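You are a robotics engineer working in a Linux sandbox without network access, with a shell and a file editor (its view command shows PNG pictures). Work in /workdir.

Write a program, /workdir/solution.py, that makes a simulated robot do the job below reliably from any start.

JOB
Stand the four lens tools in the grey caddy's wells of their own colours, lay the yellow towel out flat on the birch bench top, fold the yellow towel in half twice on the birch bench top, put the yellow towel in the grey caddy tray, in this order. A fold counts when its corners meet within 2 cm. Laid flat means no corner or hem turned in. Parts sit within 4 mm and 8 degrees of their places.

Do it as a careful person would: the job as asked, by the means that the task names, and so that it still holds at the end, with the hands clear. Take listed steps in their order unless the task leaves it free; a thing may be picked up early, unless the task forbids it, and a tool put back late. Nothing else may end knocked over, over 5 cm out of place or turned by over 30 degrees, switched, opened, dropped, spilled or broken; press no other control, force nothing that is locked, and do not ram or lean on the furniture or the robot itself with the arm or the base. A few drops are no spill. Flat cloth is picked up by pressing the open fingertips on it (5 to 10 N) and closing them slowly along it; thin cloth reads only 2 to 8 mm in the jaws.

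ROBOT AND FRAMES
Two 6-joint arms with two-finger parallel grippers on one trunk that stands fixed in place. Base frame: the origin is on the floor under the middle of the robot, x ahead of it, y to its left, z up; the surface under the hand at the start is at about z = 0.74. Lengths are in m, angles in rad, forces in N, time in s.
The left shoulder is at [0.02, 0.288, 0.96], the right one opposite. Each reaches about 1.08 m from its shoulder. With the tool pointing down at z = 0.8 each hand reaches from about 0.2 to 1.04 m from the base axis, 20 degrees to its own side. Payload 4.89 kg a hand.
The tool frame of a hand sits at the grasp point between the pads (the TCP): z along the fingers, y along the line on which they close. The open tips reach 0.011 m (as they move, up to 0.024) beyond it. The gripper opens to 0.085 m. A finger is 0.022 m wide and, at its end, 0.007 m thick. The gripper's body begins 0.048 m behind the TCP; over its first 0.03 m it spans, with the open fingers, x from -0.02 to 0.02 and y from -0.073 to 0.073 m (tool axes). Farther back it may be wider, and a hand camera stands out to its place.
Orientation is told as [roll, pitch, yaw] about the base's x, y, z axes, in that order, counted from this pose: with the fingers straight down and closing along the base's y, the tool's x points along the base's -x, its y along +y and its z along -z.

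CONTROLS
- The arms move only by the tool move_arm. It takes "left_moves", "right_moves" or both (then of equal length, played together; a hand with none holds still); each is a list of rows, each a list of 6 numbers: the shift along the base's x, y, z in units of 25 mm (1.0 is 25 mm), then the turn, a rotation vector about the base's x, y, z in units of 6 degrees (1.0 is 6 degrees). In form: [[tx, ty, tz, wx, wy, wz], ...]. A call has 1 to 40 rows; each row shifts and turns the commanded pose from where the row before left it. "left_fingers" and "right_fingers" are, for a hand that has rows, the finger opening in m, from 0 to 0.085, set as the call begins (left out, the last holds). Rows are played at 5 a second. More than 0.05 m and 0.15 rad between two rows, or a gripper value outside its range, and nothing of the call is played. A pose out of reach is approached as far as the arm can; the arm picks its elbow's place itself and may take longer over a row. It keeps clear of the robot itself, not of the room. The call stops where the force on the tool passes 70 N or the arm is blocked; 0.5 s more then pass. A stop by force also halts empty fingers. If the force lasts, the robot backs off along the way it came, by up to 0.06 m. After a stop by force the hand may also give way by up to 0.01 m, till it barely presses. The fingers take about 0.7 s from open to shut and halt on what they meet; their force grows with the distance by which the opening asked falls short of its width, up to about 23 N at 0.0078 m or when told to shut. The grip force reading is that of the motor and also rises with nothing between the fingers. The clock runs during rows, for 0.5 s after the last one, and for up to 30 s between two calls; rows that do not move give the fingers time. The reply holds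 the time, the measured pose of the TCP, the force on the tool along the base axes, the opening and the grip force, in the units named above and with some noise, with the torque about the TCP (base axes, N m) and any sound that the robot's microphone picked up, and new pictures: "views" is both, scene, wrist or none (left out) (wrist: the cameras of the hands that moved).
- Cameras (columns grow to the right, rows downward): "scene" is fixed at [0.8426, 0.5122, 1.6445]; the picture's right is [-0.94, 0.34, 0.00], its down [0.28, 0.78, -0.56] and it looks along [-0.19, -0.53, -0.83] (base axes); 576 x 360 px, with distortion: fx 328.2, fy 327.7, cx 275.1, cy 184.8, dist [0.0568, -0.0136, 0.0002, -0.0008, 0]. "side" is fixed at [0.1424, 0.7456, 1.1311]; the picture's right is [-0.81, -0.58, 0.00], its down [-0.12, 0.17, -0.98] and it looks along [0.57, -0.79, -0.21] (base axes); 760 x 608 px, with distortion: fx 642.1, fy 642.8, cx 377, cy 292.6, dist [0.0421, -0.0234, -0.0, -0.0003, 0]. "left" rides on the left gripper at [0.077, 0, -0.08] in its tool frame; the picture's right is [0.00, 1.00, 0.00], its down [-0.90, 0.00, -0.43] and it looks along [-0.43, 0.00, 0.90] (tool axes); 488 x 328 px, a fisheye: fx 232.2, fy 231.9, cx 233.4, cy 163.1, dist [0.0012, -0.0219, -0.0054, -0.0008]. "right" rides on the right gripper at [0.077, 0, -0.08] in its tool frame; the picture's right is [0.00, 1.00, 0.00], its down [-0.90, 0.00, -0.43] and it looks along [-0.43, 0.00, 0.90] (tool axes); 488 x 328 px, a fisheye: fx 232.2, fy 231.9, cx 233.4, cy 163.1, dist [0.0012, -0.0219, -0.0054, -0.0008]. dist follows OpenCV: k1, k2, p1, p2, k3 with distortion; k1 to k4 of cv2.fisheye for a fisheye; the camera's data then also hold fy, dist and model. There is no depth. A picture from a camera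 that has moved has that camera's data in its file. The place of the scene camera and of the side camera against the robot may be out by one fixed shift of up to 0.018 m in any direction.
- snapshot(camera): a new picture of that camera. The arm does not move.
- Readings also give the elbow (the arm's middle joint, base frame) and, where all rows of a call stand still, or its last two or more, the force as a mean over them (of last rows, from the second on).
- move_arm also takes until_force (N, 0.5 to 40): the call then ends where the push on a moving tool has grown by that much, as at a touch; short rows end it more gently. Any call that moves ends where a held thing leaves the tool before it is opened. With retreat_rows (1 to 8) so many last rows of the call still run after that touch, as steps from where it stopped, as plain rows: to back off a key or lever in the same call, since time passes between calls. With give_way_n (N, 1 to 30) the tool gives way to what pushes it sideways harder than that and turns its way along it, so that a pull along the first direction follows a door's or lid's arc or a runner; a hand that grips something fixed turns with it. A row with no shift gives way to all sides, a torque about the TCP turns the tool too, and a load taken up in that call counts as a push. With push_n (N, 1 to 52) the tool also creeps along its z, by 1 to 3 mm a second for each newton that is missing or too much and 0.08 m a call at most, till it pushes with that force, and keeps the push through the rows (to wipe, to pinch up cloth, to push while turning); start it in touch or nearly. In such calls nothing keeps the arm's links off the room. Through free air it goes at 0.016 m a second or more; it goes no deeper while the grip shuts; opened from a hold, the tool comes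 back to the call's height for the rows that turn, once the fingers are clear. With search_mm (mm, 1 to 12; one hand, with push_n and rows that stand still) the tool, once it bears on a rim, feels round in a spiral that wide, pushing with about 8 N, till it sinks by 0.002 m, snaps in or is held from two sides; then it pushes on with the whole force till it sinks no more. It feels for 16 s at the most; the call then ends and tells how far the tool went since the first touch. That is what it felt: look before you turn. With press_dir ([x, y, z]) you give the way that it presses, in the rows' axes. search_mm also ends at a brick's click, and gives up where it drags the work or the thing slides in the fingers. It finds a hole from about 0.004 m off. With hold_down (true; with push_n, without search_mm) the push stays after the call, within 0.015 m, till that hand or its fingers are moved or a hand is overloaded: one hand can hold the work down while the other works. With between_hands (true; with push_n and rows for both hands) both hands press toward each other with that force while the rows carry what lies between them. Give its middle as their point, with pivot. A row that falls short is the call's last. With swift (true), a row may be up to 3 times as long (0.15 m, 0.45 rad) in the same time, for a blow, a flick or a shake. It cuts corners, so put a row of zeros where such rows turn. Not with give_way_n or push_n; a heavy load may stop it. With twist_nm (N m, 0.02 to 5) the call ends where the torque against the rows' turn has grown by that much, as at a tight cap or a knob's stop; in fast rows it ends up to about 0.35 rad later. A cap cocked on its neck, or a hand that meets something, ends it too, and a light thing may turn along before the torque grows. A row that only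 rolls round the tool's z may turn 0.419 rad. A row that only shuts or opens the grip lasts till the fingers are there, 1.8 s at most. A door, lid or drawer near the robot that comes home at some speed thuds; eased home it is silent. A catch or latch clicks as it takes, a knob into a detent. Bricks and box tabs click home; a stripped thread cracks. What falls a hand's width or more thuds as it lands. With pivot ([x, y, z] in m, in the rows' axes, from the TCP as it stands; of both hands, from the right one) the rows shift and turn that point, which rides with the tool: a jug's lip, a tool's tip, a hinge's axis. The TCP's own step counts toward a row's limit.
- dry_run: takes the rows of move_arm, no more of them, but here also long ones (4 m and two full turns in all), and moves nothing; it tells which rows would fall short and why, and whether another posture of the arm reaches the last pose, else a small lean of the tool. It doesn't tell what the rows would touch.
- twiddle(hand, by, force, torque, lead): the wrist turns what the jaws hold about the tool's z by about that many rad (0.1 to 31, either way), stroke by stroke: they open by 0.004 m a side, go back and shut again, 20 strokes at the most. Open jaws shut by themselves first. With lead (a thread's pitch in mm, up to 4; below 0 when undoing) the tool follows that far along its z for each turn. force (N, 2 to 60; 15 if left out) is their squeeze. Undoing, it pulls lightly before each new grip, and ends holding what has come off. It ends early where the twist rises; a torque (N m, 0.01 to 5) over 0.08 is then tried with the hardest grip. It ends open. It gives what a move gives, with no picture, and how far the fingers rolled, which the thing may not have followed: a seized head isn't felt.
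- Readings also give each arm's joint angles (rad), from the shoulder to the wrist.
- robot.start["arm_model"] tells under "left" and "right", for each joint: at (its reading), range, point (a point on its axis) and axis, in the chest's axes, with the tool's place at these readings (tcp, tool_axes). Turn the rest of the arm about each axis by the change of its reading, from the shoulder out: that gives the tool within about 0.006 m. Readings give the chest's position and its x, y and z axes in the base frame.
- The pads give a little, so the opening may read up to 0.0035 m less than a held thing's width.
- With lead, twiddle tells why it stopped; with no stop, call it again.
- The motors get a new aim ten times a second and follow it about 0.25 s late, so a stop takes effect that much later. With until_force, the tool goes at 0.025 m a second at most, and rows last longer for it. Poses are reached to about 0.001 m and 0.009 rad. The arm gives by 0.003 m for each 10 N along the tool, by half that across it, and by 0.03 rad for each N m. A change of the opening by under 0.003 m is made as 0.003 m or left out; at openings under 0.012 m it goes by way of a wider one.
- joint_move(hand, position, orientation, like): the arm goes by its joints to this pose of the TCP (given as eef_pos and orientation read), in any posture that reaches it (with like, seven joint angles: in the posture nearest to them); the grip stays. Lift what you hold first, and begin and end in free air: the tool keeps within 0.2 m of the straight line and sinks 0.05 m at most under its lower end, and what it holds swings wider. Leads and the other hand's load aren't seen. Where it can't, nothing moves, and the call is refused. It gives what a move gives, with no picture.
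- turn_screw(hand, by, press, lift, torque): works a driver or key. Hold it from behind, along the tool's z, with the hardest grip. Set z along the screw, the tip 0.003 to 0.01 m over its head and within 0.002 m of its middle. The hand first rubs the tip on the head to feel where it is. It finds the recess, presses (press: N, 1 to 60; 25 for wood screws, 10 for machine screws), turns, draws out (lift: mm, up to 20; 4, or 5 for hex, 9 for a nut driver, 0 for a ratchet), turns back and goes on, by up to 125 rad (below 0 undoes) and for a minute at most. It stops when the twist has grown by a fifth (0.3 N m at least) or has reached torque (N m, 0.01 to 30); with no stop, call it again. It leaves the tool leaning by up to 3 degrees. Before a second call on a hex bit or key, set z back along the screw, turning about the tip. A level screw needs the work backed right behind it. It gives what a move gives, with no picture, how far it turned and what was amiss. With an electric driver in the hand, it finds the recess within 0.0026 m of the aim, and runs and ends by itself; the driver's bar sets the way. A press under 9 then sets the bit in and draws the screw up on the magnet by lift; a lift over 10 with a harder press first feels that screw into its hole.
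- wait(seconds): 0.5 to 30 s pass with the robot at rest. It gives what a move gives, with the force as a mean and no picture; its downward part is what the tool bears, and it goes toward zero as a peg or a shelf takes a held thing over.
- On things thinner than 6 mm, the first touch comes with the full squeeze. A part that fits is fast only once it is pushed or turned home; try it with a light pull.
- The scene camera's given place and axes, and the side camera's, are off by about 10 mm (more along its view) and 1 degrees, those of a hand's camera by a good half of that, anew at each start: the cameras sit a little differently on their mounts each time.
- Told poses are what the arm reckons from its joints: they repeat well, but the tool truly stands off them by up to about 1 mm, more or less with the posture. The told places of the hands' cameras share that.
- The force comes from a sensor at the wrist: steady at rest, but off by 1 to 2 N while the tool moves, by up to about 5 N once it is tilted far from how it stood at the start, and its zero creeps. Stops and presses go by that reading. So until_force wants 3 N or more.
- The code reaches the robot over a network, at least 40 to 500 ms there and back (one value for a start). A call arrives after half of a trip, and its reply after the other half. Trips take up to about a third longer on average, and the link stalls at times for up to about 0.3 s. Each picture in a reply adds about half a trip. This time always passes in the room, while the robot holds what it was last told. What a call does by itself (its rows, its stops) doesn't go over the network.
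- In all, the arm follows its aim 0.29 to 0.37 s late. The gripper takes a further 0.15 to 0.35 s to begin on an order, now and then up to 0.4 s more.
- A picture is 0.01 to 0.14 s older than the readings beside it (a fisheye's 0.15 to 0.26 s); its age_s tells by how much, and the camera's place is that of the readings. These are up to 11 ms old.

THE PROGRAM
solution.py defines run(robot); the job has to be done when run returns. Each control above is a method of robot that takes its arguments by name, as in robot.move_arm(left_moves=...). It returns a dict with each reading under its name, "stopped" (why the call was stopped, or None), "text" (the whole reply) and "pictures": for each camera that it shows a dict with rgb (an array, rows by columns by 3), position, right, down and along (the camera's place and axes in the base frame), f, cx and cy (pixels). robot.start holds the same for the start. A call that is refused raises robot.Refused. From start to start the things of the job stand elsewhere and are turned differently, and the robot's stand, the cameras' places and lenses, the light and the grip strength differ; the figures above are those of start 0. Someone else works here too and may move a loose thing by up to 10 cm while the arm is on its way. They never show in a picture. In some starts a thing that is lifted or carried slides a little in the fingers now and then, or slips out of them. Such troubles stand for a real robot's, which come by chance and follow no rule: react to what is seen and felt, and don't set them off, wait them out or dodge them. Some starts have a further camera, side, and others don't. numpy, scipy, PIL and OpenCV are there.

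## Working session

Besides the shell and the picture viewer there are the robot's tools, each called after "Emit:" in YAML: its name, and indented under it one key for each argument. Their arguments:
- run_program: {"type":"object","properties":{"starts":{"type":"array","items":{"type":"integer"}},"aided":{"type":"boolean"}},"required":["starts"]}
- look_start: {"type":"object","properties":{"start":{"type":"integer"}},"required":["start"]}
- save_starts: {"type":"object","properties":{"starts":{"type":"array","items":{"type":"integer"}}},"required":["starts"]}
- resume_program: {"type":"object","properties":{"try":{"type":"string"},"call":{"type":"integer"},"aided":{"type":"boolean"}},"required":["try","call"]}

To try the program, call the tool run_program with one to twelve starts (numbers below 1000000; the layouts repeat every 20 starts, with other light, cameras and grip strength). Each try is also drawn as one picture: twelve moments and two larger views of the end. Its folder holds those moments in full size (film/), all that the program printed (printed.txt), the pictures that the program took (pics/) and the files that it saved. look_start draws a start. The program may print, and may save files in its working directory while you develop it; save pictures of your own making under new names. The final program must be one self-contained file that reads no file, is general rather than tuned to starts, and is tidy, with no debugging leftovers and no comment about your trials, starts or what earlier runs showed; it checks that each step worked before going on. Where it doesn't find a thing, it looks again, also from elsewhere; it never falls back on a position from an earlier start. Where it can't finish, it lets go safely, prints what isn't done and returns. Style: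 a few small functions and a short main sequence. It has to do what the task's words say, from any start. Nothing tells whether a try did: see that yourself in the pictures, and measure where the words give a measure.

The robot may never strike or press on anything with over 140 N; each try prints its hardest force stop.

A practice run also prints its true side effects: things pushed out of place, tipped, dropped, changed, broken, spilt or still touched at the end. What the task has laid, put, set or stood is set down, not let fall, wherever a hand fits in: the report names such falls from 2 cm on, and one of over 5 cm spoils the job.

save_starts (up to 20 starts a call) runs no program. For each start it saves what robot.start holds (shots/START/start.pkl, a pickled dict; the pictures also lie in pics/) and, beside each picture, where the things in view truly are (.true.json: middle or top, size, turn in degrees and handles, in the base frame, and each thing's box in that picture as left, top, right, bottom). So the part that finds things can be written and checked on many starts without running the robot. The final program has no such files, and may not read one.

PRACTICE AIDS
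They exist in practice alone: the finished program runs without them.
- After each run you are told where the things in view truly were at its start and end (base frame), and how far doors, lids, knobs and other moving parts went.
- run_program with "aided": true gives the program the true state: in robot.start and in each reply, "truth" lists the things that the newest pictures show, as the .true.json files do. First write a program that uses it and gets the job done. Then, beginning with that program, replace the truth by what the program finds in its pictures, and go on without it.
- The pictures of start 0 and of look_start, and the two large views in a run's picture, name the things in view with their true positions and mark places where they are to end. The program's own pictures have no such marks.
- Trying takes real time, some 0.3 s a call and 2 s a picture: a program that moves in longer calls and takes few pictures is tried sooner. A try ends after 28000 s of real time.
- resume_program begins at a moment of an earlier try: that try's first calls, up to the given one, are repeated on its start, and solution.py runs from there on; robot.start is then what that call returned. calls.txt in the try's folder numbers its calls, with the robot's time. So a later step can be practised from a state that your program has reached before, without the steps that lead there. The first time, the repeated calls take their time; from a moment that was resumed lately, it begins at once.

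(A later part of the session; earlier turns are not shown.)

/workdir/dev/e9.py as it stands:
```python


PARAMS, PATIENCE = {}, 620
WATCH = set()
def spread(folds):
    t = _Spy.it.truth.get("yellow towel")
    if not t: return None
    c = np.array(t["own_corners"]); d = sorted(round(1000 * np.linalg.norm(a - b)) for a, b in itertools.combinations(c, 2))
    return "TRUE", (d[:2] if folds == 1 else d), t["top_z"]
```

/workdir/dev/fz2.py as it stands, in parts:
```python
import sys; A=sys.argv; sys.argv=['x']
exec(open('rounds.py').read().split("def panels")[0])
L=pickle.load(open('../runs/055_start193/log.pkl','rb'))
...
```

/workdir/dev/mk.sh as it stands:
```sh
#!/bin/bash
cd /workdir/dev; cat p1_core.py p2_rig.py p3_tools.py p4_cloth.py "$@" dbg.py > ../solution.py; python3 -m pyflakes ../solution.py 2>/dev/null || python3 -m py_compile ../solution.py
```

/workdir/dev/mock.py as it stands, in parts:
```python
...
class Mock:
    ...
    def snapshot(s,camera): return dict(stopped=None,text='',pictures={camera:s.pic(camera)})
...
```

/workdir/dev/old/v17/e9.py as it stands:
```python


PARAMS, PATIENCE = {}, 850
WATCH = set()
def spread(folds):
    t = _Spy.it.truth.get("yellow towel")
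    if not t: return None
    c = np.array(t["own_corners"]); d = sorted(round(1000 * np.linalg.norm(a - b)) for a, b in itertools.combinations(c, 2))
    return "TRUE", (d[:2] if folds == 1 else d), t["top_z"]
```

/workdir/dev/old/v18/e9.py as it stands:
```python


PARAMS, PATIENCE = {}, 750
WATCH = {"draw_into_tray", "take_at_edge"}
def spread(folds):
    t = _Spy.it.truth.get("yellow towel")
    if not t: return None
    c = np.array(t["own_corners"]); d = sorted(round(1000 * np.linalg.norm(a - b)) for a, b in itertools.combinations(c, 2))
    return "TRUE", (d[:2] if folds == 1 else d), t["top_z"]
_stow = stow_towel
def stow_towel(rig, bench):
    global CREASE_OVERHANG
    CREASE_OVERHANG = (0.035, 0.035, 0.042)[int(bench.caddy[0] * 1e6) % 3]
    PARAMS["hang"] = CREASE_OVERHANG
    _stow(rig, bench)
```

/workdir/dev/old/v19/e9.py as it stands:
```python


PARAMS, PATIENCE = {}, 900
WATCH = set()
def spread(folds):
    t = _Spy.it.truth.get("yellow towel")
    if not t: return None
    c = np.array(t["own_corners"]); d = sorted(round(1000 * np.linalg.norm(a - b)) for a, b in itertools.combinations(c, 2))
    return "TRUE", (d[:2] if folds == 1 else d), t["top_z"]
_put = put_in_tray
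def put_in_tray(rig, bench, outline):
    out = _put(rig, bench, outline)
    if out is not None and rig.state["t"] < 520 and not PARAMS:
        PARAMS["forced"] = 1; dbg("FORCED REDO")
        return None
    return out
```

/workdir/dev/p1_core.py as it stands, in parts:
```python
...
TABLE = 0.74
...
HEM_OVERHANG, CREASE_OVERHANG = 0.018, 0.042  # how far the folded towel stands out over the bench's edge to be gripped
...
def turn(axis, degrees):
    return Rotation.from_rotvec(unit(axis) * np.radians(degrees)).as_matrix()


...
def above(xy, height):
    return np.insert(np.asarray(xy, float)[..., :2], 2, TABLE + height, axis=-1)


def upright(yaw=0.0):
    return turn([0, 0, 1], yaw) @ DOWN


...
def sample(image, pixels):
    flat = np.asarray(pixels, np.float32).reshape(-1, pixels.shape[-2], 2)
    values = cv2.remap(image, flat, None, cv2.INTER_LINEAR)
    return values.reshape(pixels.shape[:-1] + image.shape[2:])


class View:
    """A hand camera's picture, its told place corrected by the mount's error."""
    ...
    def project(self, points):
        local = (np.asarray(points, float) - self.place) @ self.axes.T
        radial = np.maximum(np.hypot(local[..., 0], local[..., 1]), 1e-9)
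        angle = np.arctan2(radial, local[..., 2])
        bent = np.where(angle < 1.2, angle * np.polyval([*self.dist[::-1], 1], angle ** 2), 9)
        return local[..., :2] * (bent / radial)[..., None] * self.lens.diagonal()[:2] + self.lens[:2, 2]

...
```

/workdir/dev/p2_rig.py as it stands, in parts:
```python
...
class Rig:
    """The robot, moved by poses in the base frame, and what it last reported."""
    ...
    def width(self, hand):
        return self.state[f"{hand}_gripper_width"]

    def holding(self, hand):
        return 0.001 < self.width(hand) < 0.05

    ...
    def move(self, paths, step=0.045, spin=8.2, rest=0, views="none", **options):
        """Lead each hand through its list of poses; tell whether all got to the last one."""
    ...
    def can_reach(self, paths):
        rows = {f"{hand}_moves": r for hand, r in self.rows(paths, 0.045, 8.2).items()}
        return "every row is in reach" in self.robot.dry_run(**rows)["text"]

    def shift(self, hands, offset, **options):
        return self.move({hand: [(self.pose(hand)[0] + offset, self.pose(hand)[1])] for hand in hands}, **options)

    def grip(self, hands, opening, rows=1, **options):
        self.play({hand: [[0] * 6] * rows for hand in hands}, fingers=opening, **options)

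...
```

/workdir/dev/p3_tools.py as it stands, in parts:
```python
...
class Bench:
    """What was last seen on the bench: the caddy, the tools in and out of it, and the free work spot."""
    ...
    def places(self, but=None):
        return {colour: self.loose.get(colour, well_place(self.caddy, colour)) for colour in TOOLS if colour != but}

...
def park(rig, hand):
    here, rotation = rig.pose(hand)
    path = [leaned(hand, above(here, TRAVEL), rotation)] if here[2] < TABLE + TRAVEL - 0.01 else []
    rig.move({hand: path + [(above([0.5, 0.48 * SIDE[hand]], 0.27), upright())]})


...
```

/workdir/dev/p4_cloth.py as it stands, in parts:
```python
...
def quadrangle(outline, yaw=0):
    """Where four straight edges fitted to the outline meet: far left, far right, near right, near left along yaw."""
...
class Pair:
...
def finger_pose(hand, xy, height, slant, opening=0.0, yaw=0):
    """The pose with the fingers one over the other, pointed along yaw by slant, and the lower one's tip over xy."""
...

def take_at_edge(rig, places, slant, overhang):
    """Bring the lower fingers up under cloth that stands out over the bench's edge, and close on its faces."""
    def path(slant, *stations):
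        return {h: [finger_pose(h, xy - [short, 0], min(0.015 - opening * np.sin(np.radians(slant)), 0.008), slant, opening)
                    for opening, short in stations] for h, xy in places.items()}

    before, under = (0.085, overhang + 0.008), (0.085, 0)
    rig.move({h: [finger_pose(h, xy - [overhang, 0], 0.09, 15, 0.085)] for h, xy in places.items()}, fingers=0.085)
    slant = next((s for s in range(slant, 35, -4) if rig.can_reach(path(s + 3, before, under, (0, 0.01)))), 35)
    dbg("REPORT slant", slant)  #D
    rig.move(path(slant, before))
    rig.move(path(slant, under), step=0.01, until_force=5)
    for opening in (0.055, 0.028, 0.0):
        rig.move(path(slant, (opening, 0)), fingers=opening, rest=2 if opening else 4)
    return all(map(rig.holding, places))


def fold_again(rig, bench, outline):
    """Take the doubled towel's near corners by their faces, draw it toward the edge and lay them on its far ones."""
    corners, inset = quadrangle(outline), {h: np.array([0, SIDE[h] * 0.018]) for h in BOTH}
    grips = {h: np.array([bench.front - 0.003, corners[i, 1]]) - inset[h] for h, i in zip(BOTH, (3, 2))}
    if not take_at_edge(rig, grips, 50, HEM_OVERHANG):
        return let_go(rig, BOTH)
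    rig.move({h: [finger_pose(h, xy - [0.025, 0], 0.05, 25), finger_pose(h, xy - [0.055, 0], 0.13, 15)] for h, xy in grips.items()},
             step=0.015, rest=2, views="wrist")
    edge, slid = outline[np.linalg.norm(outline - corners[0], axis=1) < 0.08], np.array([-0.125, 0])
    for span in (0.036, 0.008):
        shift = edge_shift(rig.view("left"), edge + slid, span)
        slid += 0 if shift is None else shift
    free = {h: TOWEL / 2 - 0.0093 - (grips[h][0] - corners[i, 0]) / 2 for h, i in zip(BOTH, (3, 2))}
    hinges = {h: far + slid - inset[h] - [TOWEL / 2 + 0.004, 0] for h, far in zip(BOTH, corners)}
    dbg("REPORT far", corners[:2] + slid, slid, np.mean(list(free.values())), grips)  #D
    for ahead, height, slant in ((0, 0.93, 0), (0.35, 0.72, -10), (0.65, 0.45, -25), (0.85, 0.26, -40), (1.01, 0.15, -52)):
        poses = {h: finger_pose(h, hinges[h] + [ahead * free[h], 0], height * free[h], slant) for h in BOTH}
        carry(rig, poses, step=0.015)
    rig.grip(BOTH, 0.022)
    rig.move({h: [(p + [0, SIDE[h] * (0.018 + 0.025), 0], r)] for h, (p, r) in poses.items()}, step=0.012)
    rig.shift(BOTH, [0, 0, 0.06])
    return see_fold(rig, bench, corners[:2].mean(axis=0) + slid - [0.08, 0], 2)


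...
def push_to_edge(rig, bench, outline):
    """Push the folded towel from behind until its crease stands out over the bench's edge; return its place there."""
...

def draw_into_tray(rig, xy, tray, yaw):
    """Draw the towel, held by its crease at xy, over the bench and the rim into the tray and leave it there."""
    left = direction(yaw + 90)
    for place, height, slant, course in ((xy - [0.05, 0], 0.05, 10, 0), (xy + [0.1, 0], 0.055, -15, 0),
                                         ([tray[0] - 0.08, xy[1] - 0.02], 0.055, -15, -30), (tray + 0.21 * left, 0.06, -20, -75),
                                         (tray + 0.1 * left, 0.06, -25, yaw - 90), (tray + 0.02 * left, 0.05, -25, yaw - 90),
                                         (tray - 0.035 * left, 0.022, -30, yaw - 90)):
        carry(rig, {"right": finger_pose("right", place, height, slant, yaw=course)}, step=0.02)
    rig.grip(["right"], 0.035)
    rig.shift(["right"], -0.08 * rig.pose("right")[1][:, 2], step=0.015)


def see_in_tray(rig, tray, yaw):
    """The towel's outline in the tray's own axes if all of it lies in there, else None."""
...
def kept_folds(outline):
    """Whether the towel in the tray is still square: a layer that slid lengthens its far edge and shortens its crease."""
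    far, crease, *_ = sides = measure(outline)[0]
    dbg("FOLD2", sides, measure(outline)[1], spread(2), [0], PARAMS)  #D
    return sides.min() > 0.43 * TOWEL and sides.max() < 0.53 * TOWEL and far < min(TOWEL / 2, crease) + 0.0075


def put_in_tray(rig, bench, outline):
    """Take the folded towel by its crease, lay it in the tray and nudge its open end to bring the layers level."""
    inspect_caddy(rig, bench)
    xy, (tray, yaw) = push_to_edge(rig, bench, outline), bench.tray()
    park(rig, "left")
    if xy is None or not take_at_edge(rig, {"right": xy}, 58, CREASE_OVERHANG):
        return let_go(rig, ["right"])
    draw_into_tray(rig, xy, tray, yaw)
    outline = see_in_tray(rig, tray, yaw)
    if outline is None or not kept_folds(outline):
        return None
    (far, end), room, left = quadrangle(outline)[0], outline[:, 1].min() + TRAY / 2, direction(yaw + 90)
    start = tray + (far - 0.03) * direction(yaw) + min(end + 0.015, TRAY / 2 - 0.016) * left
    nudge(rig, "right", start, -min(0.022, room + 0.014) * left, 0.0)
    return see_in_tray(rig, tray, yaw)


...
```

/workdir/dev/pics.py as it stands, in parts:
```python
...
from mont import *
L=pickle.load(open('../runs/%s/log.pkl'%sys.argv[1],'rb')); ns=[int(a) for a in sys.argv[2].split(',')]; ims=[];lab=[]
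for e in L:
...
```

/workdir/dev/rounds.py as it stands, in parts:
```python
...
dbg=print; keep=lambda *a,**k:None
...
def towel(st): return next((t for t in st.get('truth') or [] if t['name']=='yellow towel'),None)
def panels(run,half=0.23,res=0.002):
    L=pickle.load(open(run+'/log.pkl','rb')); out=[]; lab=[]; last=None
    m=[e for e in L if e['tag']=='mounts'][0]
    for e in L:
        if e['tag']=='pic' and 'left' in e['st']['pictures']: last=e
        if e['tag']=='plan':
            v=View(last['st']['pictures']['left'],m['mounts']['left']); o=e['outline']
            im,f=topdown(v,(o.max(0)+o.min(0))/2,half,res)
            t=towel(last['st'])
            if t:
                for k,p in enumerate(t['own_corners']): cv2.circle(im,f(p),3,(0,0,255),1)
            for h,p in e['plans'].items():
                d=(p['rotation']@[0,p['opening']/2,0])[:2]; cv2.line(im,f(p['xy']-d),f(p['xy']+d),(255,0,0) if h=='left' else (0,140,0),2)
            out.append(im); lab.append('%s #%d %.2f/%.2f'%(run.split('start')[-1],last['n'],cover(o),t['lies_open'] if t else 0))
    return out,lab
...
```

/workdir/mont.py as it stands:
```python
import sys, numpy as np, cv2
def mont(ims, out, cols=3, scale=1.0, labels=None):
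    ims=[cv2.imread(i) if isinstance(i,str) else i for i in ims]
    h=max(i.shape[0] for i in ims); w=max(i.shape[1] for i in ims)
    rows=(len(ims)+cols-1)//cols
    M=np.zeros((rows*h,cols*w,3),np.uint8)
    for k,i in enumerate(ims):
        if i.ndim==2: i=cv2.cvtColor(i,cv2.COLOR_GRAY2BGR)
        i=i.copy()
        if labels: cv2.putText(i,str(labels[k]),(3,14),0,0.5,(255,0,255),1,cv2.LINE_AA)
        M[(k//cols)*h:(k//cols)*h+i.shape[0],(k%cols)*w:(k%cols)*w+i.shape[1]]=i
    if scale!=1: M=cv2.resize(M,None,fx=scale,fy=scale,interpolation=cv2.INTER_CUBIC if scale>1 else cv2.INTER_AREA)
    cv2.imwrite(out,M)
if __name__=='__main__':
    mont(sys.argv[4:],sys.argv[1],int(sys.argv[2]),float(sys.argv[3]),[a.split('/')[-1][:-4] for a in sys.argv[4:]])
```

```bash
cd /workdir/dev; cat > mky.py <<'E'
import sys,pickle,re,numpy as np
run,call=sys.argv[1],int(sys.argv[2])
L=pickle.load(open('../runs/%s/log.pkl'%run,'rb'))
m=[e for e in L if e['tag']=='mounts'][0]; o=None
for e in L:
    if e['tag']=='pic' and e['n']>call: break
    if e['tag']=='fold': o=e['outline']
T=open('../runs/%s/dbg.txt'%run).read()
T=T[:T.index('\n#%d '%(call+1))]
back=float(re.findall(r'REPORT push (\S+)',T)[0])
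sys.argv=['x']; exec(open('rounds.py').read().split("def panels")[0])
front=quadrangle(o)[:2,0].mean()-back-0.156+0.042
print('MOUNTS=',{h:v.tolist() for h,v in m['mounts'].items()}); print('CADDY=',m['caddy'].tolist()); print('FRONT=',float(front)); print('OUTLINE=',o.round(4).tolist())
E
python3 mky.py 056_start203 158 > y203.py; grep FRONT y203.py; cat > y1.py <<'E'
def side_view(rig, bench, y):
    r = turn([0, 0, 1], -78) @ turn([0, 1, 0], -58) @ upright()
    rig.move({"left": [(above([bench.front - 0.03, y + 0.2], 0.17), upright(-40)), (above([bench.front - 0.05, y + 0.14], 0.065), r)]}, fingers=0.085)
SHOTS = []
def shot(rig, name):
    p = rig.robot.snapshot(camera="left")["pictures"]["left"]
    SHOTS.append((name, p)); _pickle.dump(SHOTS, open("shots.pkl", "wb"))
def trial(rig, bench, xy, slant, stations):
    """stations: (opening, back, height)"""
    P = lambda o, b, h: {"right": [finger_pose("right", xy - [b, 0], h, slant, o)]}
    o, b, h = stations[0]
    rig.move({"right": [finger_pose("right", xy - [0.042, 0], 0.09, 15, 0.085)]}, fingers=0.085)
    rig.move(P(o, 0.05, h)); shot(rig, "before")
    rig.move(P(o, b, h), step=0.01, until_force=5); shot(rig, "under")
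    for o, b, h in stations[1:]:
        rig.move(P(o, b, h), fingers=o, rest=2 if o else 4); shot(rig, "%g %g %g w%.1f" % (o, b, h, 1000 * rig.width("right")))
def finish(rig, bench, xy):
    tray, yaw = bench.tray()
    park(rig, "left"); draw_into_tray(rig, xy, tray, yaw)
    o = see_in_tray(rig, tray, yaw); o is None or kept_folds(o)
def setup(robot):
    rig = Rig(robot); rig.mounts = {h: np.array(v) for h, v in MOUNTS.items()}
    bench = Bench(np.array(CADDY)); bench.front = FRONT
    return rig, bench
def low(o, slant): return min(0.015 - o * np.sin(np.radians(slant)), 0.008)
E
cat > y2.py <<'E'
def run(robot):
    rig, bench = setup(robot)
    xy = push_to_edge(rig, bench, np.array(OUTLINE))
    side_view(rig, bench, xy[1])
    trial(rig, bench, xy, 58, [(o, 0, low(o, 58)) for o in (0.085, 0.07, 0.055, 0.042, 0.028, 0.016, 0)])
    finish(rig, bench, xy)
E
./mk.sh e9.py y203.py y1.py y2.py
```

```text
FRONT= 0.5112534287145541
```

Emit:
resume_program:
  try: "056_start203"
  call: 158
  aided: true

```text
start 203: the program ran to its end; ended at 451 s after 34 calls; force stops 0; side effects: none; picture: runs/057_start203/film.png
truly, at the start (base frame, m): blue spray bottle middle [0.567, -0.194, 0.787], turned -32.0 degrees; red blower middle [0.585, -0.023, 0.796], turned 179.0 degrees; green swab tube middle [0.59, -0.264, 0.78], turned 180.0 degrees; orange brush middle [0.575, -0.099, 0.781], turned -94.0 degrees; yellow towel middle [0.667, 0.254, 0.759], its own corners [[0.696, 0.252, 0.741], [0.749, 0.202, 0.744], [0.563, 0.22, 0.741], [0.621, 0.34, 0.741]], 24% lying open; birch bench top top [0.852, 0.35, 0.74], turned -90.0 degrees; grey caddy tray top [0.795, -0.15, 0.744], turned -90.0 degrees; grey caddy middle [0.767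, -0.15, 0.753], turned -90.0 degrees
truly, at the end (base frame, m): blue spray bottle middle [0.654, -0.066, 0.791], turned -33.0 degrees; red blower middle [0.654, -0.126, 0.8], turned 136.0 degrees; green swab tube middle [0.654, -0.186, 0.784], turned 150.0 degrees; orange brush middle [0.655, -0.238, 0.785], turned -94.0 degrees; yellow towel middle [0.795, -0.145, 0.748], its own corners [[0.864, -0.07, 0.745], [0.865, -0.08, 0.745], [0.87, -0.064, 0.749], [0.868, -0.06, 0.745]], 27% lying open; birch bench top top [0.852, 0.35, 0.74], turned -90.0 degrees; grey caddy tray top [0.795, -0.15, 0.744], turned -90.0 degrees; grey caddy middle [0.767, -0.15, 0.753], turned -90.0 degrees; teal t-shirt middle [0.741, 0.563, 0.784], its own corners (two of the hem, then the upper outer ends) [[0.648, 0.555, 0.743], [0.752, 0.581, 0.742], [0.662, 0.432, 0.751], [0.673, 0.622, 0.741]], the middle of its top edge [0.852, 0.531, 0.745], 12% lying open
```

```bash
cd /workdir/dev; cat > sh.py <<'E'
import sys,pickle; sys.path.insert(0,'..')
from mont import *
ims=[];lab=[]
for r in sys.argv[1].split(','):
    import glob
    for n,p in pickle.load(open(glob.glob('../runs/%s_*/shots.pkl'%r)[0],'rb')):
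        a=[int(x) for x in sys.argv[2].split(',')] if len(sys.argv)>2 else [0,328,0,488]
        ims.append(np.ascontiguousarray(p['rgb'][a[0]:a[1],a[2]:a[3],::-1])); lab.append(n)
mont(ims,'/tmp/a.png',int(sys.argv[3]) if len(sys.argv)>3 else 4,float(sys.argv[4]) if len(sys.argv)>4 else 0.8,lab)
E
python3 sh.py 057; grep -v '^#' ../runs/057_start203/dbg.txt | tail -4 | cut -c1-200; grep '^#' ../runs/057_start203/dbg.txt | tail -1 | cut -c1-40
```

```text
      towel [[0.626, 0.233, 0.75], [0.623, 0.231, 0.751], [0.624, 0.235, 0.741], [0.621, 0.237, 0.748]] 0.773 0.24
      towel [[0.864, -0.07, 0.745], [0.865, -0.08, 0.745], [0.87, -0.064, 0.749], [0.868, -0.06, 0.745]] 0.768 0.27
REPORT tray [-0.0881, -0.0732] [0.0757, 0.0898] ('TRUE', [6, 9, 10, 11, 17, 20], 0.768)
FOLD2 [0.1626, 0.1539, 0.1568, 0.1636] [0.0055, 0.0026, 0.0016, 0.0068] ('TRUE', [6, 9, 10, 11, 17, 20], 0.768) [0] {}
#34 t=450.9 r=227 7 R [0.8403, -0.1489, 
```

View /tmp/a.png

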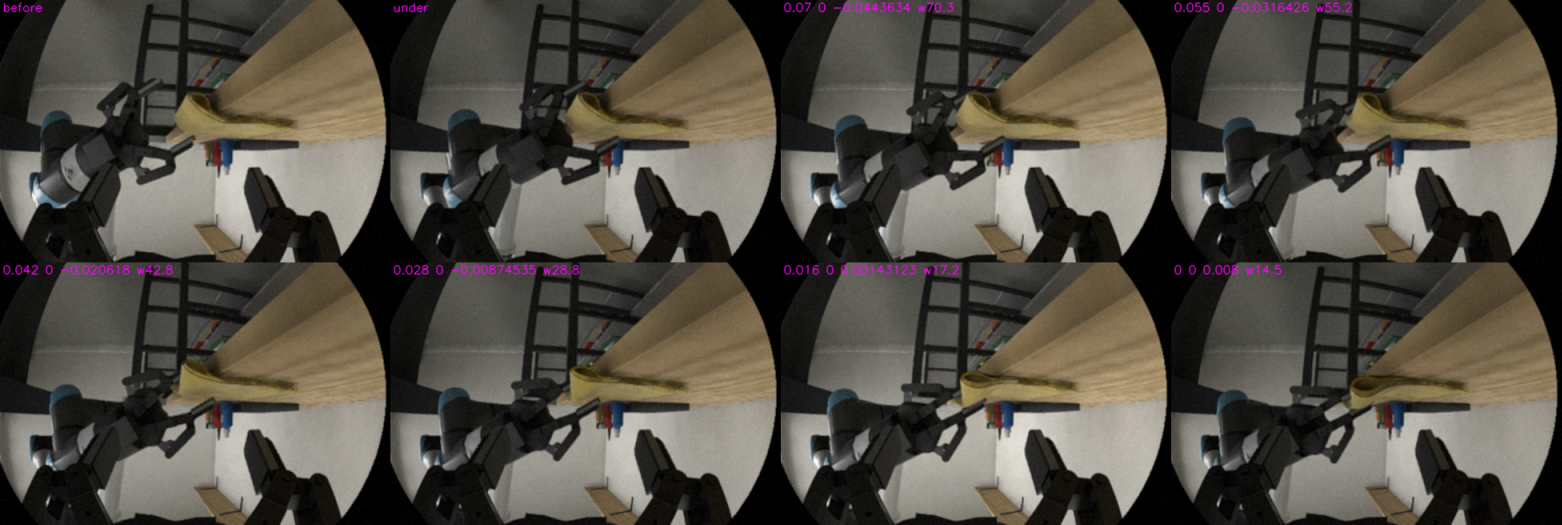

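```bash
cd /workdir/dev; sed -i 's/a\[2\]:a\[3\],::-1\]))/a[2]:a[3],::-1][::-1,::-1]))/' sh.py; python3 sh.py 057 85,215,140,330 4 2.0
```

```text
(no output)
```

View /tmp/a.png

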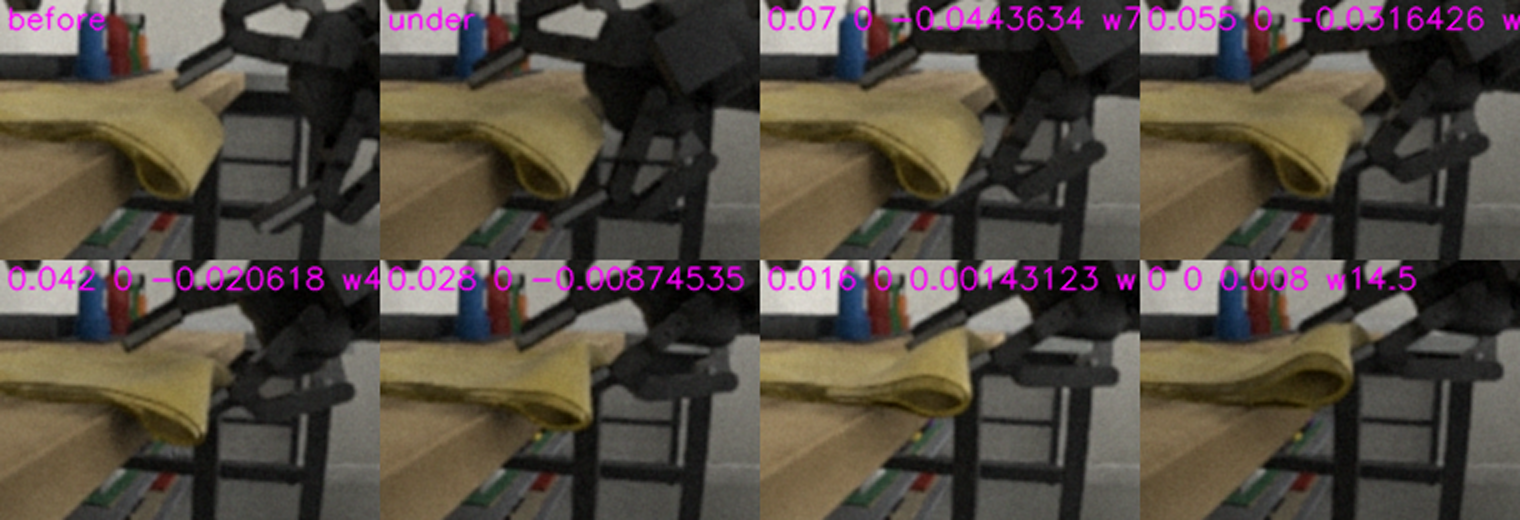

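```bash
cd /workdir/dev; cat > sh2.py <<'E'
import sys; A=sys.argv; sys.argv=['x']
exec(open('rounds.py').read().split("def panels")[0]); exec(open(A[2]).read())
ims=[];lab=[]
for r in A[1].split(','):
    run=glob.glob('../runs/%s_*'%r)[0]
    L=[e for e in pickle.load(open(run+'/log.pkl','rb')) if e['tag']=='pic']
    import re
    T=open(run+'/dbg.txt').read().split('\n')
    for k,(n,p) in enumerate(pickle.load(open(run+'/shots.pkl','rb'))):
        if len(A)>3 and str(k) not in A[3].split(','): continue
        v=View(p,np.array(MOUNTS['left']))
        y=float(re.search(r' R \[[^,]*, ([^,]*),',[t for t in T if ' R [' in t and "'right_fingers': 0.0}" in t][0]).group(1))+0.003
        X,Z=np.meshgrid(np.arange(-0.09,0.06,0.0003),np.arange(0.06,-0.075,-0.0003))
        im=sample(np.ascontiguousarray(p['rgb'][...,::-1]),v.project(np.dstack([FRONT+X,0*X+y,TABLE+Z])))
        im=(255*(im/255.)**0.6).astype(np.uint8).copy()
        for x in np.arange(-0.08,0.051,0.01):
            for z in np.arange(-0.07,0.051,0.01): cv2.circle(im,(int((x+0.09)/0.0003),int((0.06-z)/0.0003)),1+2*int(abs(x)+abs(z)<1e-6),(0,0,255),-1)
        ims.append(im); lab.append(n)
mont(ims,'/tmp/a.png',4,0.78,lab)
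E
python3 sh2.py 057 y203.py; grep "R \[" ../runs/057_start203/dbg.txt | sed -n 3,20p | cut -c1-110
```

```text
#8 t=410.0 r=36 6 R [0.472, 0.1559, 0.7251] [-59, -8, 104] F[2.9, -0.2, -0.8] w0.0853/0 {}
#10 t=413.3 r=40 5 R [0.5221, 0.1563, 0.7241] [-59, -8, 104] F[2.2, 0.3, -0.8] w0.0853/0 {'until_force': 5}
#12 t=415.1 r=45 3 R [0.5139, 0.1553, 0.7334] [-59, -8, 103] F[2.8, 0.6, -0.7] w0.0703/0 {'right_fingers': 0.0
#14 t=417.0 r=51 3 R [0.5079, 0.1553, 0.7406] [-59, -8, 104] F[2.4, 1.1, -2.0] w0.0552/0 {'right_fingers': 0.0
#16 t=418.9 r=60 3 R [0.5018, 0.1538, 0.7475] [-59, -8, 104] F[0.5, 1.6, -3.0] w0.0428/2 {'right_fingers': 0.0
#18 t=420.8 r=70 3 R [0.4965, 0.1535, 0.7548] [-59, -9, 103] F[-0.7, -0.6, -4.5] w0.0288/2 {'right_fingers': 0
#20 t=423.3 r=83 3 R [0.4933, 0.1531, 0.7587] [-59, -8, 104] F[-2.1, 0.1, -0.6] w0.0172/4 {'right_fingers': 0.
#22 t=425.5 r=94 5 R [0.4904, 0.153, 0.7622] [-59, -8, 104] F[2.5, 0.7, -0.7] w0.0145/25 {'right_fingers': 0.0
#25 t=431.9 r=131 6 R [0.4543, 0.1525, 0.8127] [-10, -15, 93] F[1.3, 1.4, -1.0] w0.0141/24 {}
#26 t=434.4 r=147 8 R [0.6139, 0.1533, 0.8173] [16, -16, 86] F[0.7, 0.7, -2.0] w0.0128/20 {}
#27 t=436.5 r=158 6 R [0.7189, 0.1312, 0.8169] [15, -16, 56] F[0.0, 0.4, -1.1] w0.0124/20 {}
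#28 t=439.1 r=172 6 R [0.7913, 0.0515, 0.8223] [21, -15, 10] F[1.5, 1.2, -2.1] w0.0032/26 {}
#29 t=441.2 r=183 6 R [0.7906, -0.0591, 0.8209] [26, -14, -7] F[2.6, 1.1, -1.2] w0.0032/26 {}
#30 t=443.4 r=196 5 R [0.7899, -0.139, 0.8107] [26, -15, -7] F[0.4, 1.0, -1.1] w0.0032/26 {}
#31 t=445.1 r=207 4 R [0.7901, -0.1965, 0.7818] [31, -14, -8] F[1.9, 1.6, -1.3] w0.0032/26 {}
#32 t=446.6 r=216 1 R [0.7903, -0.1965, 0.782] [31, -14, -8] F[1.6, 1.5, -1.2] w0.0353/0 {'right_fingers': 0.0
#33 t=448.7 r=224 6 R [0.7684, -0.2348, 0.8485] [31, -14, -8] F[1.8, 0.7, -1.9] w0.0353/0 {}
#34 t=450.9 r=227 7 R [0.8403, -0.1489, 0.9782] [0, 9, 0] F[0.4, 0.0, 0.0] w0.0853/0 {'views': 'wrist', 'right
```

View /tmp/a.png

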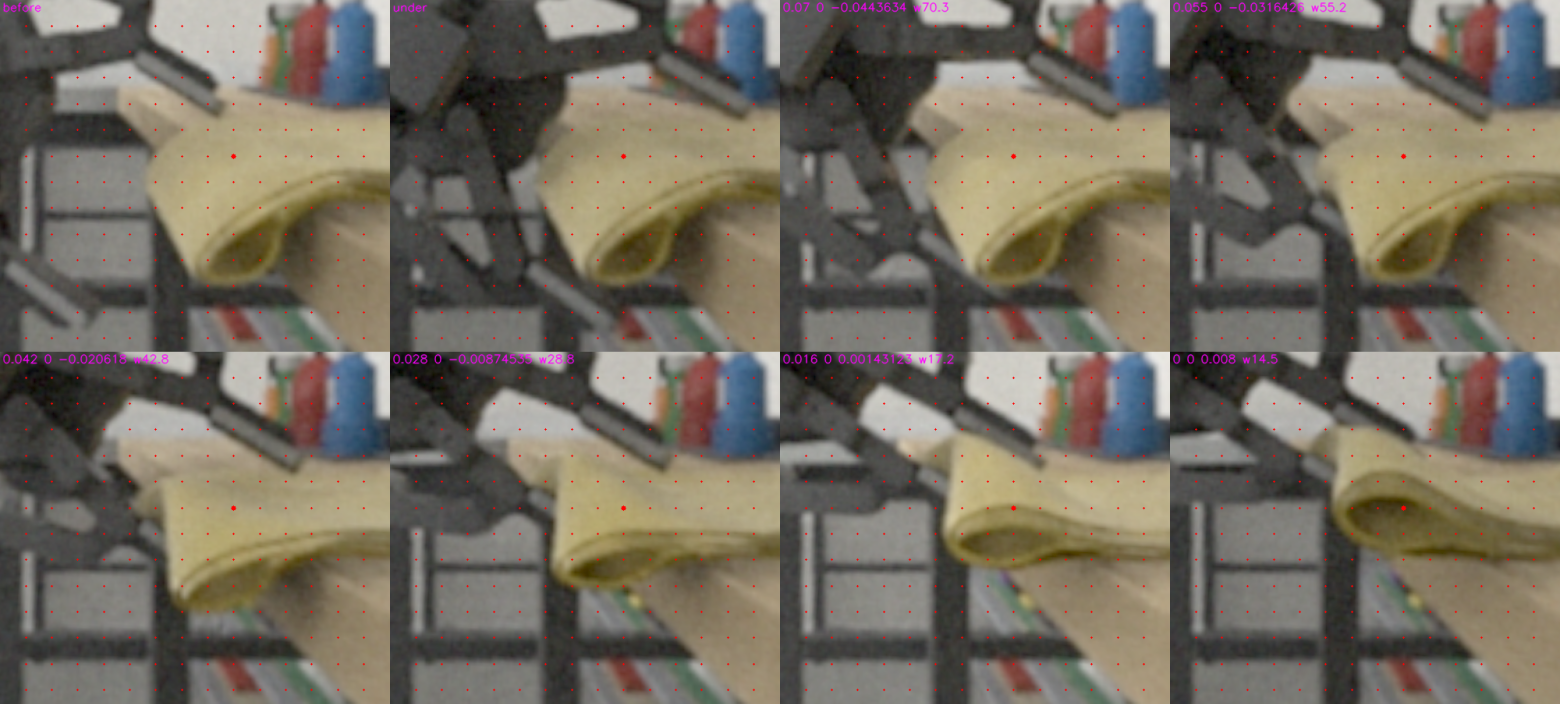

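```bash
cd /workdir/dev; cat >> y1.py <<'E'
def quick(rig, bench, xy, slant, stations, shots=()):
    P = lambda o, b, h: {"right": [finger_pose("right", xy - [b, 0], h, slant, o)]}
    o, b, h = stations[0]
    rig.move({"right": [finger_pose("right", xy - [0.042, 0], 0.09, 15, 0.085)]}, fingers=0.085)
    rig.move(P(o, 0.05, h))
    rig.move(P(o, b, h), step=0.01, until_force=5)
    for k, (o, b, h) in enumerate(stations[1:]):
        rig.move(P(o, b, h), fingers=o, rest=2 if o else 4)
        dbg("STEP", o, b, h, rig.width("right"))
        if k in shots: shot(rig, "%g %g %.3f w%.1f" % (o, b, h, 1000 * rig.width("right")))
E
cat > y2.py <<'E'
def run(robot):
    rig, bench = setup(robot)
    xy = push_to_edge(rig, bench, np.array(OUTLINE))
    side_view(rig, bench, xy[1])
    quick(rig, bench, xy, 58, [(o, b, low(o, 58)) for o, b in ((0.085, 0), (0.06, 0.002), (0.042, 0.011), (0.026, 0.015), (0, 0.013))], (2, 3))
    finish(rig, bench, xy)
E
./mk.sh e9.py y203.py y1.py y2.py; cat > yr.sh <<'E'
d=$(ls -d ../runs/* | tail -1); echo $d; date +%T; grep 'STEP\|REPORT\|FOLD2' $d/dbg.txt | cut -c1-170; grep ' R \[' $d/dbg.txt | tail -11 | grep -o 'w0\.[0-9]*' | tr '\n' ' '
E
```

```text
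(no output)
```

Emit:
resume_program:
  try: "056_start203"
  call: 158
  aided: true

```text
start 203: the program ran to its end; ended at 445 s after 26 calls; force stops 0; side effects: none; picture: runs/058_start203/film.png
truly, at the start (base frame, m): blue spray bottle middle [0.567, -0.194, 0.787], turned -32.0 degrees; red blower middle [0.585, -0.023, 0.796], turned 179.0 degrees; green swab tube middle [0.59, -0.264, 0.78], turned 180.0 degrees; orange brush middle [0.575, -0.099, 0.781], turned -94.0 degrees; yellow towel middle [0.667, 0.254, 0.759], its own corners [[0.696, 0.252, 0.741], [0.749, 0.202, 0.744], [0.563, 0.22, 0.741], [0.621, 0.34, 0.741]], 24% lying open; birch bench top top [0.852, 0.35, 0.74], turned -90.0 degrees; grey caddy tray top [0.795, -0.15, 0.744], turned -90.0 degrees; grey caddy middle [0.767, -0.15, 0.753], turned -90.0 degrees
truly, at the end (base frame, m): blue spray bottle middle [0.654, -0.066, 0.791], turned -33.0 degrees; red blower middle [0.654, -0.126, 0.8], turned 136.0 degrees; green swab tube middle [0.654, -0.186, 0.784], turned 150.0 degrees; orange brush middle [0.655, -0.238, 0.785], turned -94.0 degrees; yellow towel middle [0.795, -0.134, 0.748], its own corners [[0.865, -0.054, 0.745], [0.865, -0.06, 0.745], [0.867, -0.056, 0.751], [0.869, -0.055, 0.746]], 26% lying open; birch bench top top [0.852, 0.35, 0.74], turned -90.0 degrees; grey caddy tray top [0.795, -0.15, 0.744], turned -90.0 degrees; grey caddy middle [0.767, -0.15, 0.753], turned -90.0 degrees; teal t-shirt middle [0.741, 0.563, 0.784], its own corners (two of the hem, then the upper outer ends) [[0.648, 0.555, 0.743], [0.752, 0.581, 0.742], [0.662, 0.432, 0.751], [0.673, 0.622, 0.741]], the middle of its top edge [0.852, 0.531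, 0.745], 12% lying open
```

```bash
cd /workdir/dev; bash yr.sh
```

```text
../runs/058_start203
05:03:05
REPORT push 0.0706 0.0224
REPORT push 0.0019 -0.0219
STEP 0.06 0.002 -0.0359 0.0605
STEP 0.042 0.011 -0.0206 0.0424
STEP 0.026 0.015 -0.007 0.0265
STEP 0 0.013 0.008 0.0053
REPORT tray [-0.0883, -0.0687] [0.078, 0.0949] ('TRUE', [4, 5, 6, 6, 7, 7], 0.76)
FOLD2 [0.16, 0.1568, 0.1602, 0.1607] [0.0029, 0.0041, 0.003, 0.006] ('TRUE', [4, 5, 6, 6, 7, 7], 0.76) [0] {}
w0.0053 w0.0048 w0.0044 w0.0044 w0.0044 w0.0044 w0.0044 w0.0044 w0.0353 w0.0353 w0.0853 
```

```bash
cd /workdir/dev; python3 sh2.py 058 y203.py; cat > y2.py <<'E'
def run(robot):
    rig, bench = setup(robot)
    xy = push_to_edge(rig, bench, np.array(OUTLINE))
    side_view(rig, bench, xy[1])
    quick(rig, bench, xy, 38, [(o, b, low(o, 38)) for o, b in ((0.085, 0), (0.06, 0.004), (0.042, 0.012), (0.026, 0.016), (0, 0.012))], (0, 1, 2, 3))
    finish(rig, bench, xy)
E
./mk.sh e9.py y203.py y1.py y2.py
```

```text
(no output)
```

View /tmp/a.png

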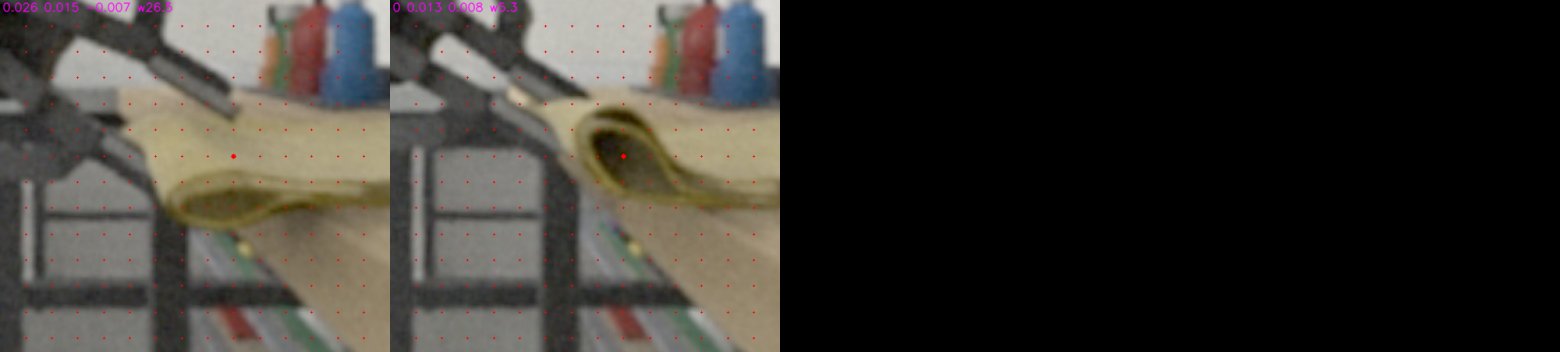

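Emit:
resume_program:
  try: "056_start203"
  call: 158
  aided: true

```text
start 203: the program ran to its end; ended at 444 s after 28 calls; force stops 0; side effects: none; picture: runs/059_start203/film.png
truly, at the start (base frame, m): blue spray bottle middle [0.567, -0.194, 0.787], turned -32.0 degrees; red blower middle [0.585, -0.023, 0.796], turned 179.0 degrees; green swab tube middle [0.59, -0.264, 0.78], turned 180.0 degrees; orange brush middle [0.575, -0.099, 0.781], turned -94.0 degrees; yellow towel middle [0.667, 0.254, 0.759], its own corners [[0.696, 0.252, 0.741], [0.749, 0.202, 0.744], [0.563, 0.22, 0.741], [0.621, 0.34, 0.741]], 24% lying open; birch bench top top [0.852, 0.35, 0.74], turned -90.0 degrees; grey caddy tray top [0.795, -0.15, 0.744], turned -90.0 degrees; grey caddy middle [0.767, -0.15, 0.753], turned -90.0 degrees
truly, at the end (base frame, m): blue spray bottle middle [0.654, -0.066, 0.791], turned -33.0 degrees; red blower middle [0.654, -0.126, 0.8], turned 136.0 degrees; green swab tube middle [0.654, -0.186, 0.784], turned 150.0 degrees; orange brush middle [0.655, -0.238, 0.785], turned -94.0 degrees; yellow towel middle [0.786, -0.136, 0.748], its own corners [[0.851, -0.056, 0.745], [0.854, -0.063, 0.745], [0.836, -0.041, 0.746], [0.84, -0.04, 0.745]], 26% lying open; birch bench top top [0.852, 0.35, 0.74], turned -90.0 degrees; grey caddy tray top [0.795, -0.15, 0.744], turned -90.0 degrees; grey caddy middle [0.767, -0.15, 0.753], turned -90.0 degrees; teal t-shirt middle [0.741, 0.563, 0.784], its own corners (two of the hem, then the upper outer ends) [[0.648, 0.555, 0.743], [0.752, 0.581, 0.742], [0.662, 0.432, 0.751], [0.673, 0.622, 0.741]], the middle of its top edge [0.852, 0.531, 0.745], 12% lying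 open
```

```bash
cd /workdir/dev; bash yr.sh; python3 sh2.py 059 y203.py
```

```text
../runs/059_start203
05:08:17
REPORT push 0.0706 0.0224
REPORT push 0.0019 -0.0219
STEP 0.06 0.004 -0.0219 0.0605
STEP 0.042 0.012 -0.0109 0.0424
STEP 0.026 0.016 -0.001 0.0265
STEP 0 0.012 0.008 0.0137
REPORT tray [-0.1072, -0.0722] [0.0763, 0.1092] ('TRUE', [4, 8, 19, 21, 27, 28], 0.769)
FOLD2 [0.1638, 0.1521, 0.1506, 0.164] [0.0093, 0.0047, 0.0, 0.0038] ('TRUE', [4, 8, 19, 21, 27, 28], 0.769) [0] {}
w0.0137 w0.0032 w0.0032 w0.0032 w0.0032 w0.0032 w0.0032 w0.0032 w0.0357 w0.0357 w0.0848 
```

View /tmp/a.png

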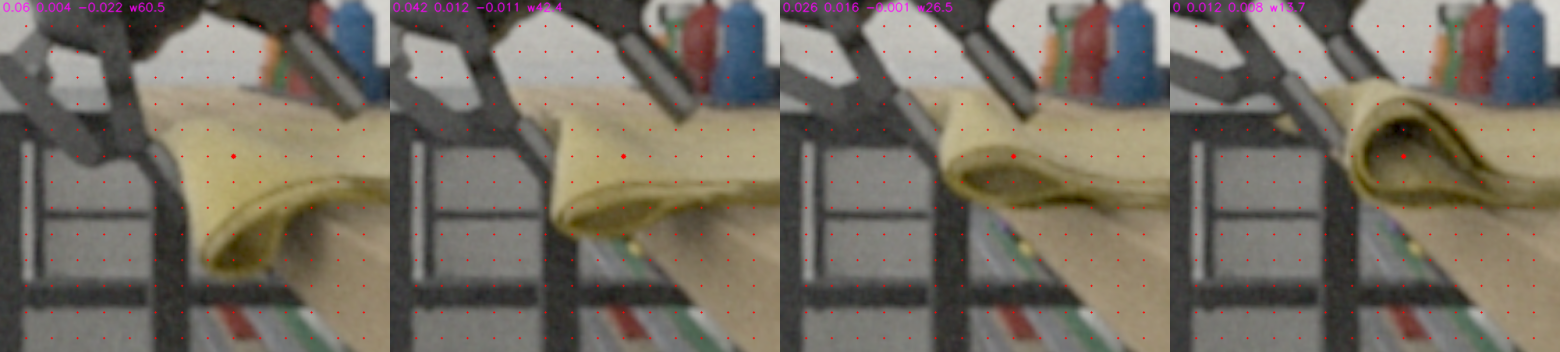

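```bash
cd /workdir/dev; python3 - <<'E'
s=open('p4_cloth.py').read()
a=s.index('def take_at_edge'); b=s.index('def fold_again')
s=s[:a]+'''def take_at_edge(rig, places, slant, overhang, swing=0.0):
    """Bring the lower fingers up under cloth that stands out over the bench's edge, and close on its faces.

    Where it droops, fingers that lie flat enough swing back as they rise, so as not to bunch it."""
    def path(slant, *stations):
        return {h: [finger_pose(h, xy - [short, 0], min(0.015 - opening * np.sin(np.radians(slant)), 0.008), slant, opening)
                    for opening, short in stations] for h, xy in places.items()}

    before, under = (0.085, overhang + 0.008), (0.085, 0)
    rig.move({h: [finger_pose(h, xy - [overhang, 0], 0.09, 15, 0.085)] for h, xy in places.items()}, fingers=0.085)
    slant = next((s for s in range(slant, 35, -4) if rig.can_reach(path(s + 3, before, under, (0, 0.01 + swing / 2)))), 35)
    dbg("REPORT slant", slant)  #D
    rig.move(path(slant, before))
    rig.move(path(slant, under), step=0.01, until_force=5)
    swing *= np.interp(slant, [40, 58], [0, 1])
    for opening, share in ((0.06, 0.15), (0.042, 0.75), (0.026, 1), (0.0, 0.85)):
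        rig.move(path(slant, (opening, share * swing)), fingers=opening, rest=2 if opening else 4)
    return all(map(rig.holding, places))


'''+s[b:]
s=s.replace('''def draw_into_tray(''','''def take_crease(rig, xy):
    """Take the folded towel by its crease; take it anew where the jaws stall on its loop or miss its inner layers."""
    for swing in (0.015, 0.02, 0.01):
        take_at_edge(rig, {"right": xy}, 58, CREASE_OVERHANG, swing)
        dbg("REPORT crease", swing, rig.width("right"))  #D
        if 0.0041 < rig.width("right") < 0.009 or swing == 0.01:
            return rig.holding("right")
        rig.grip(["right"], 0.03)
        rig.shift(["right"], [-0.04, 0, 0.005], step=0.01)


def draw_into_tray(''')
s=s.replace('''    if xy is None or not take_at_edge(rig, {"right": xy}, 58, CREASE_OVERHANG):''','''    if xy is None or not take_crease(rig, xy):''')
open('p4_cloth.py','w').write(s)
E
cat > y2.py <<'E'
def run(robot):
    rig, bench = setup(robot)
    xy = push_to_edge(rig, bench, np.array(OUTLINE))
    side_view(rig, bench, xy[1])
    take_at_edge(rig, {"right": xy}, 58, CREASE_OVERHANG, 0); dbg("STEP", rig.width("right")); shot(rig, "first")
    rig.grip(["right"], 0.03); shot(rig, "open")
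    rig.shift(["right"], [-0.04, 0, 0.005], step=0.01); shot(rig, "back")
    take_crease(rig, xy); shot(rig, "second")
    finish(rig, bench, xy)
E
./mk.sh e9.py y203.py y1.py y2.py
```

```text
(no output)
```

Emit:
resume_program:
  try: "056_start203"
  call: 158
  aided: true

```text
start 203: the program ran to its end; ended at 464 s after 39 calls; force stops 0; side effects: none; picture: runs/060_start203/film.png
truly, at the start (base frame, m): blue spray bottle middle [0.567, -0.194, 0.787], turned -32.0 degrees; red blower middle [0.585, -0.023, 0.796], turned 179.0 degrees; green swab tube middle [0.59, -0.264, 0.78], turned 180.0 degrees; orange brush middle [0.575, -0.099, 0.781], turned -94.0 degrees; yellow towel middle [0.667, 0.254, 0.759], its own corners [[0.696, 0.252, 0.741], [0.749, 0.202, 0.744], [0.563, 0.22, 0.741], [0.621, 0.34, 0.741]], 24% lying open; birch bench top top [0.852, 0.35, 0.74], turned -90.0 degrees; grey caddy tray top [0.795, -0.15, 0.744], turned -90.0 degrees; grey caddy middle [0.767, -0.15, 0.753], turned -90.0 degrees
truly, at the end (base frame, m): blue spray bottle middle [0.654, -0.066, 0.791], turned -33.0 degrees; red blower middle [0.654, -0.126, 0.8], turned 136.0 degrees; green swab tube middle [0.654, -0.186, 0.784], turned 150.0 degrees; orange brush middle [0.655, -0.238, 0.785], turned -94.0 degrees; yellow towel middle [0.796, -0.136, 0.748], its own corners [[0.867, -0.057, 0.746], [0.867, -0.062, 0.745], [0.868, -0.058, 0.751], [0.87, -0.057, 0.747]], 26% lying open; birch bench top top [0.852, 0.35, 0.74], turned -90.0 degrees; grey caddy tray top [0.795, -0.15, 0.744], turned -90.0 degrees; grey caddy middle [0.767, -0.15, 0.753], turned -90.0 degrees; teal t-shirt middle [0.741, 0.563, 0.784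], its own corners (two of the hem, then the upper outer ends) [[0.648, 0.555, 0.743], [0.752, 0.581, 0.742], [0.662, 0.432, 0.751], [0.673, 0.622, 0.741]], the middle of its top edge [0.852, 0.531, 0.745], 12% lying open
```

```bash
cd /workdir/dev; bash yr.sh; python3 sh2.py 060 y203.py
```

```text
../runs/060_start203
05:13:35
REPORT push 0.0706 0.0224
REPORT push 0.0015 -0.0215
REPORT slant 58
STEP 0.0137
REPORT slant 58
REPORT crease 0.015 0.0048
REPORT tray [-0.0859, -0.0687] [0.0778, 0.0932] ('TRUE', [3, 5, 5, 5, 6, 7], 0.76)
FOLD2 [0.1604, 0.1576, 0.1587, 0.1596] [0.0027, 0.0044, 0.0018, 0.005] ('TRUE', [3, 5, 5, 5, 6, 7], 0.76) [0] {}
w0.0048 w0.0044 w0.0044 w0.0044 w0.0044 w0.0040 w0.0040 w0.0040 w0.0353 w0.0353 w0.0853 
```

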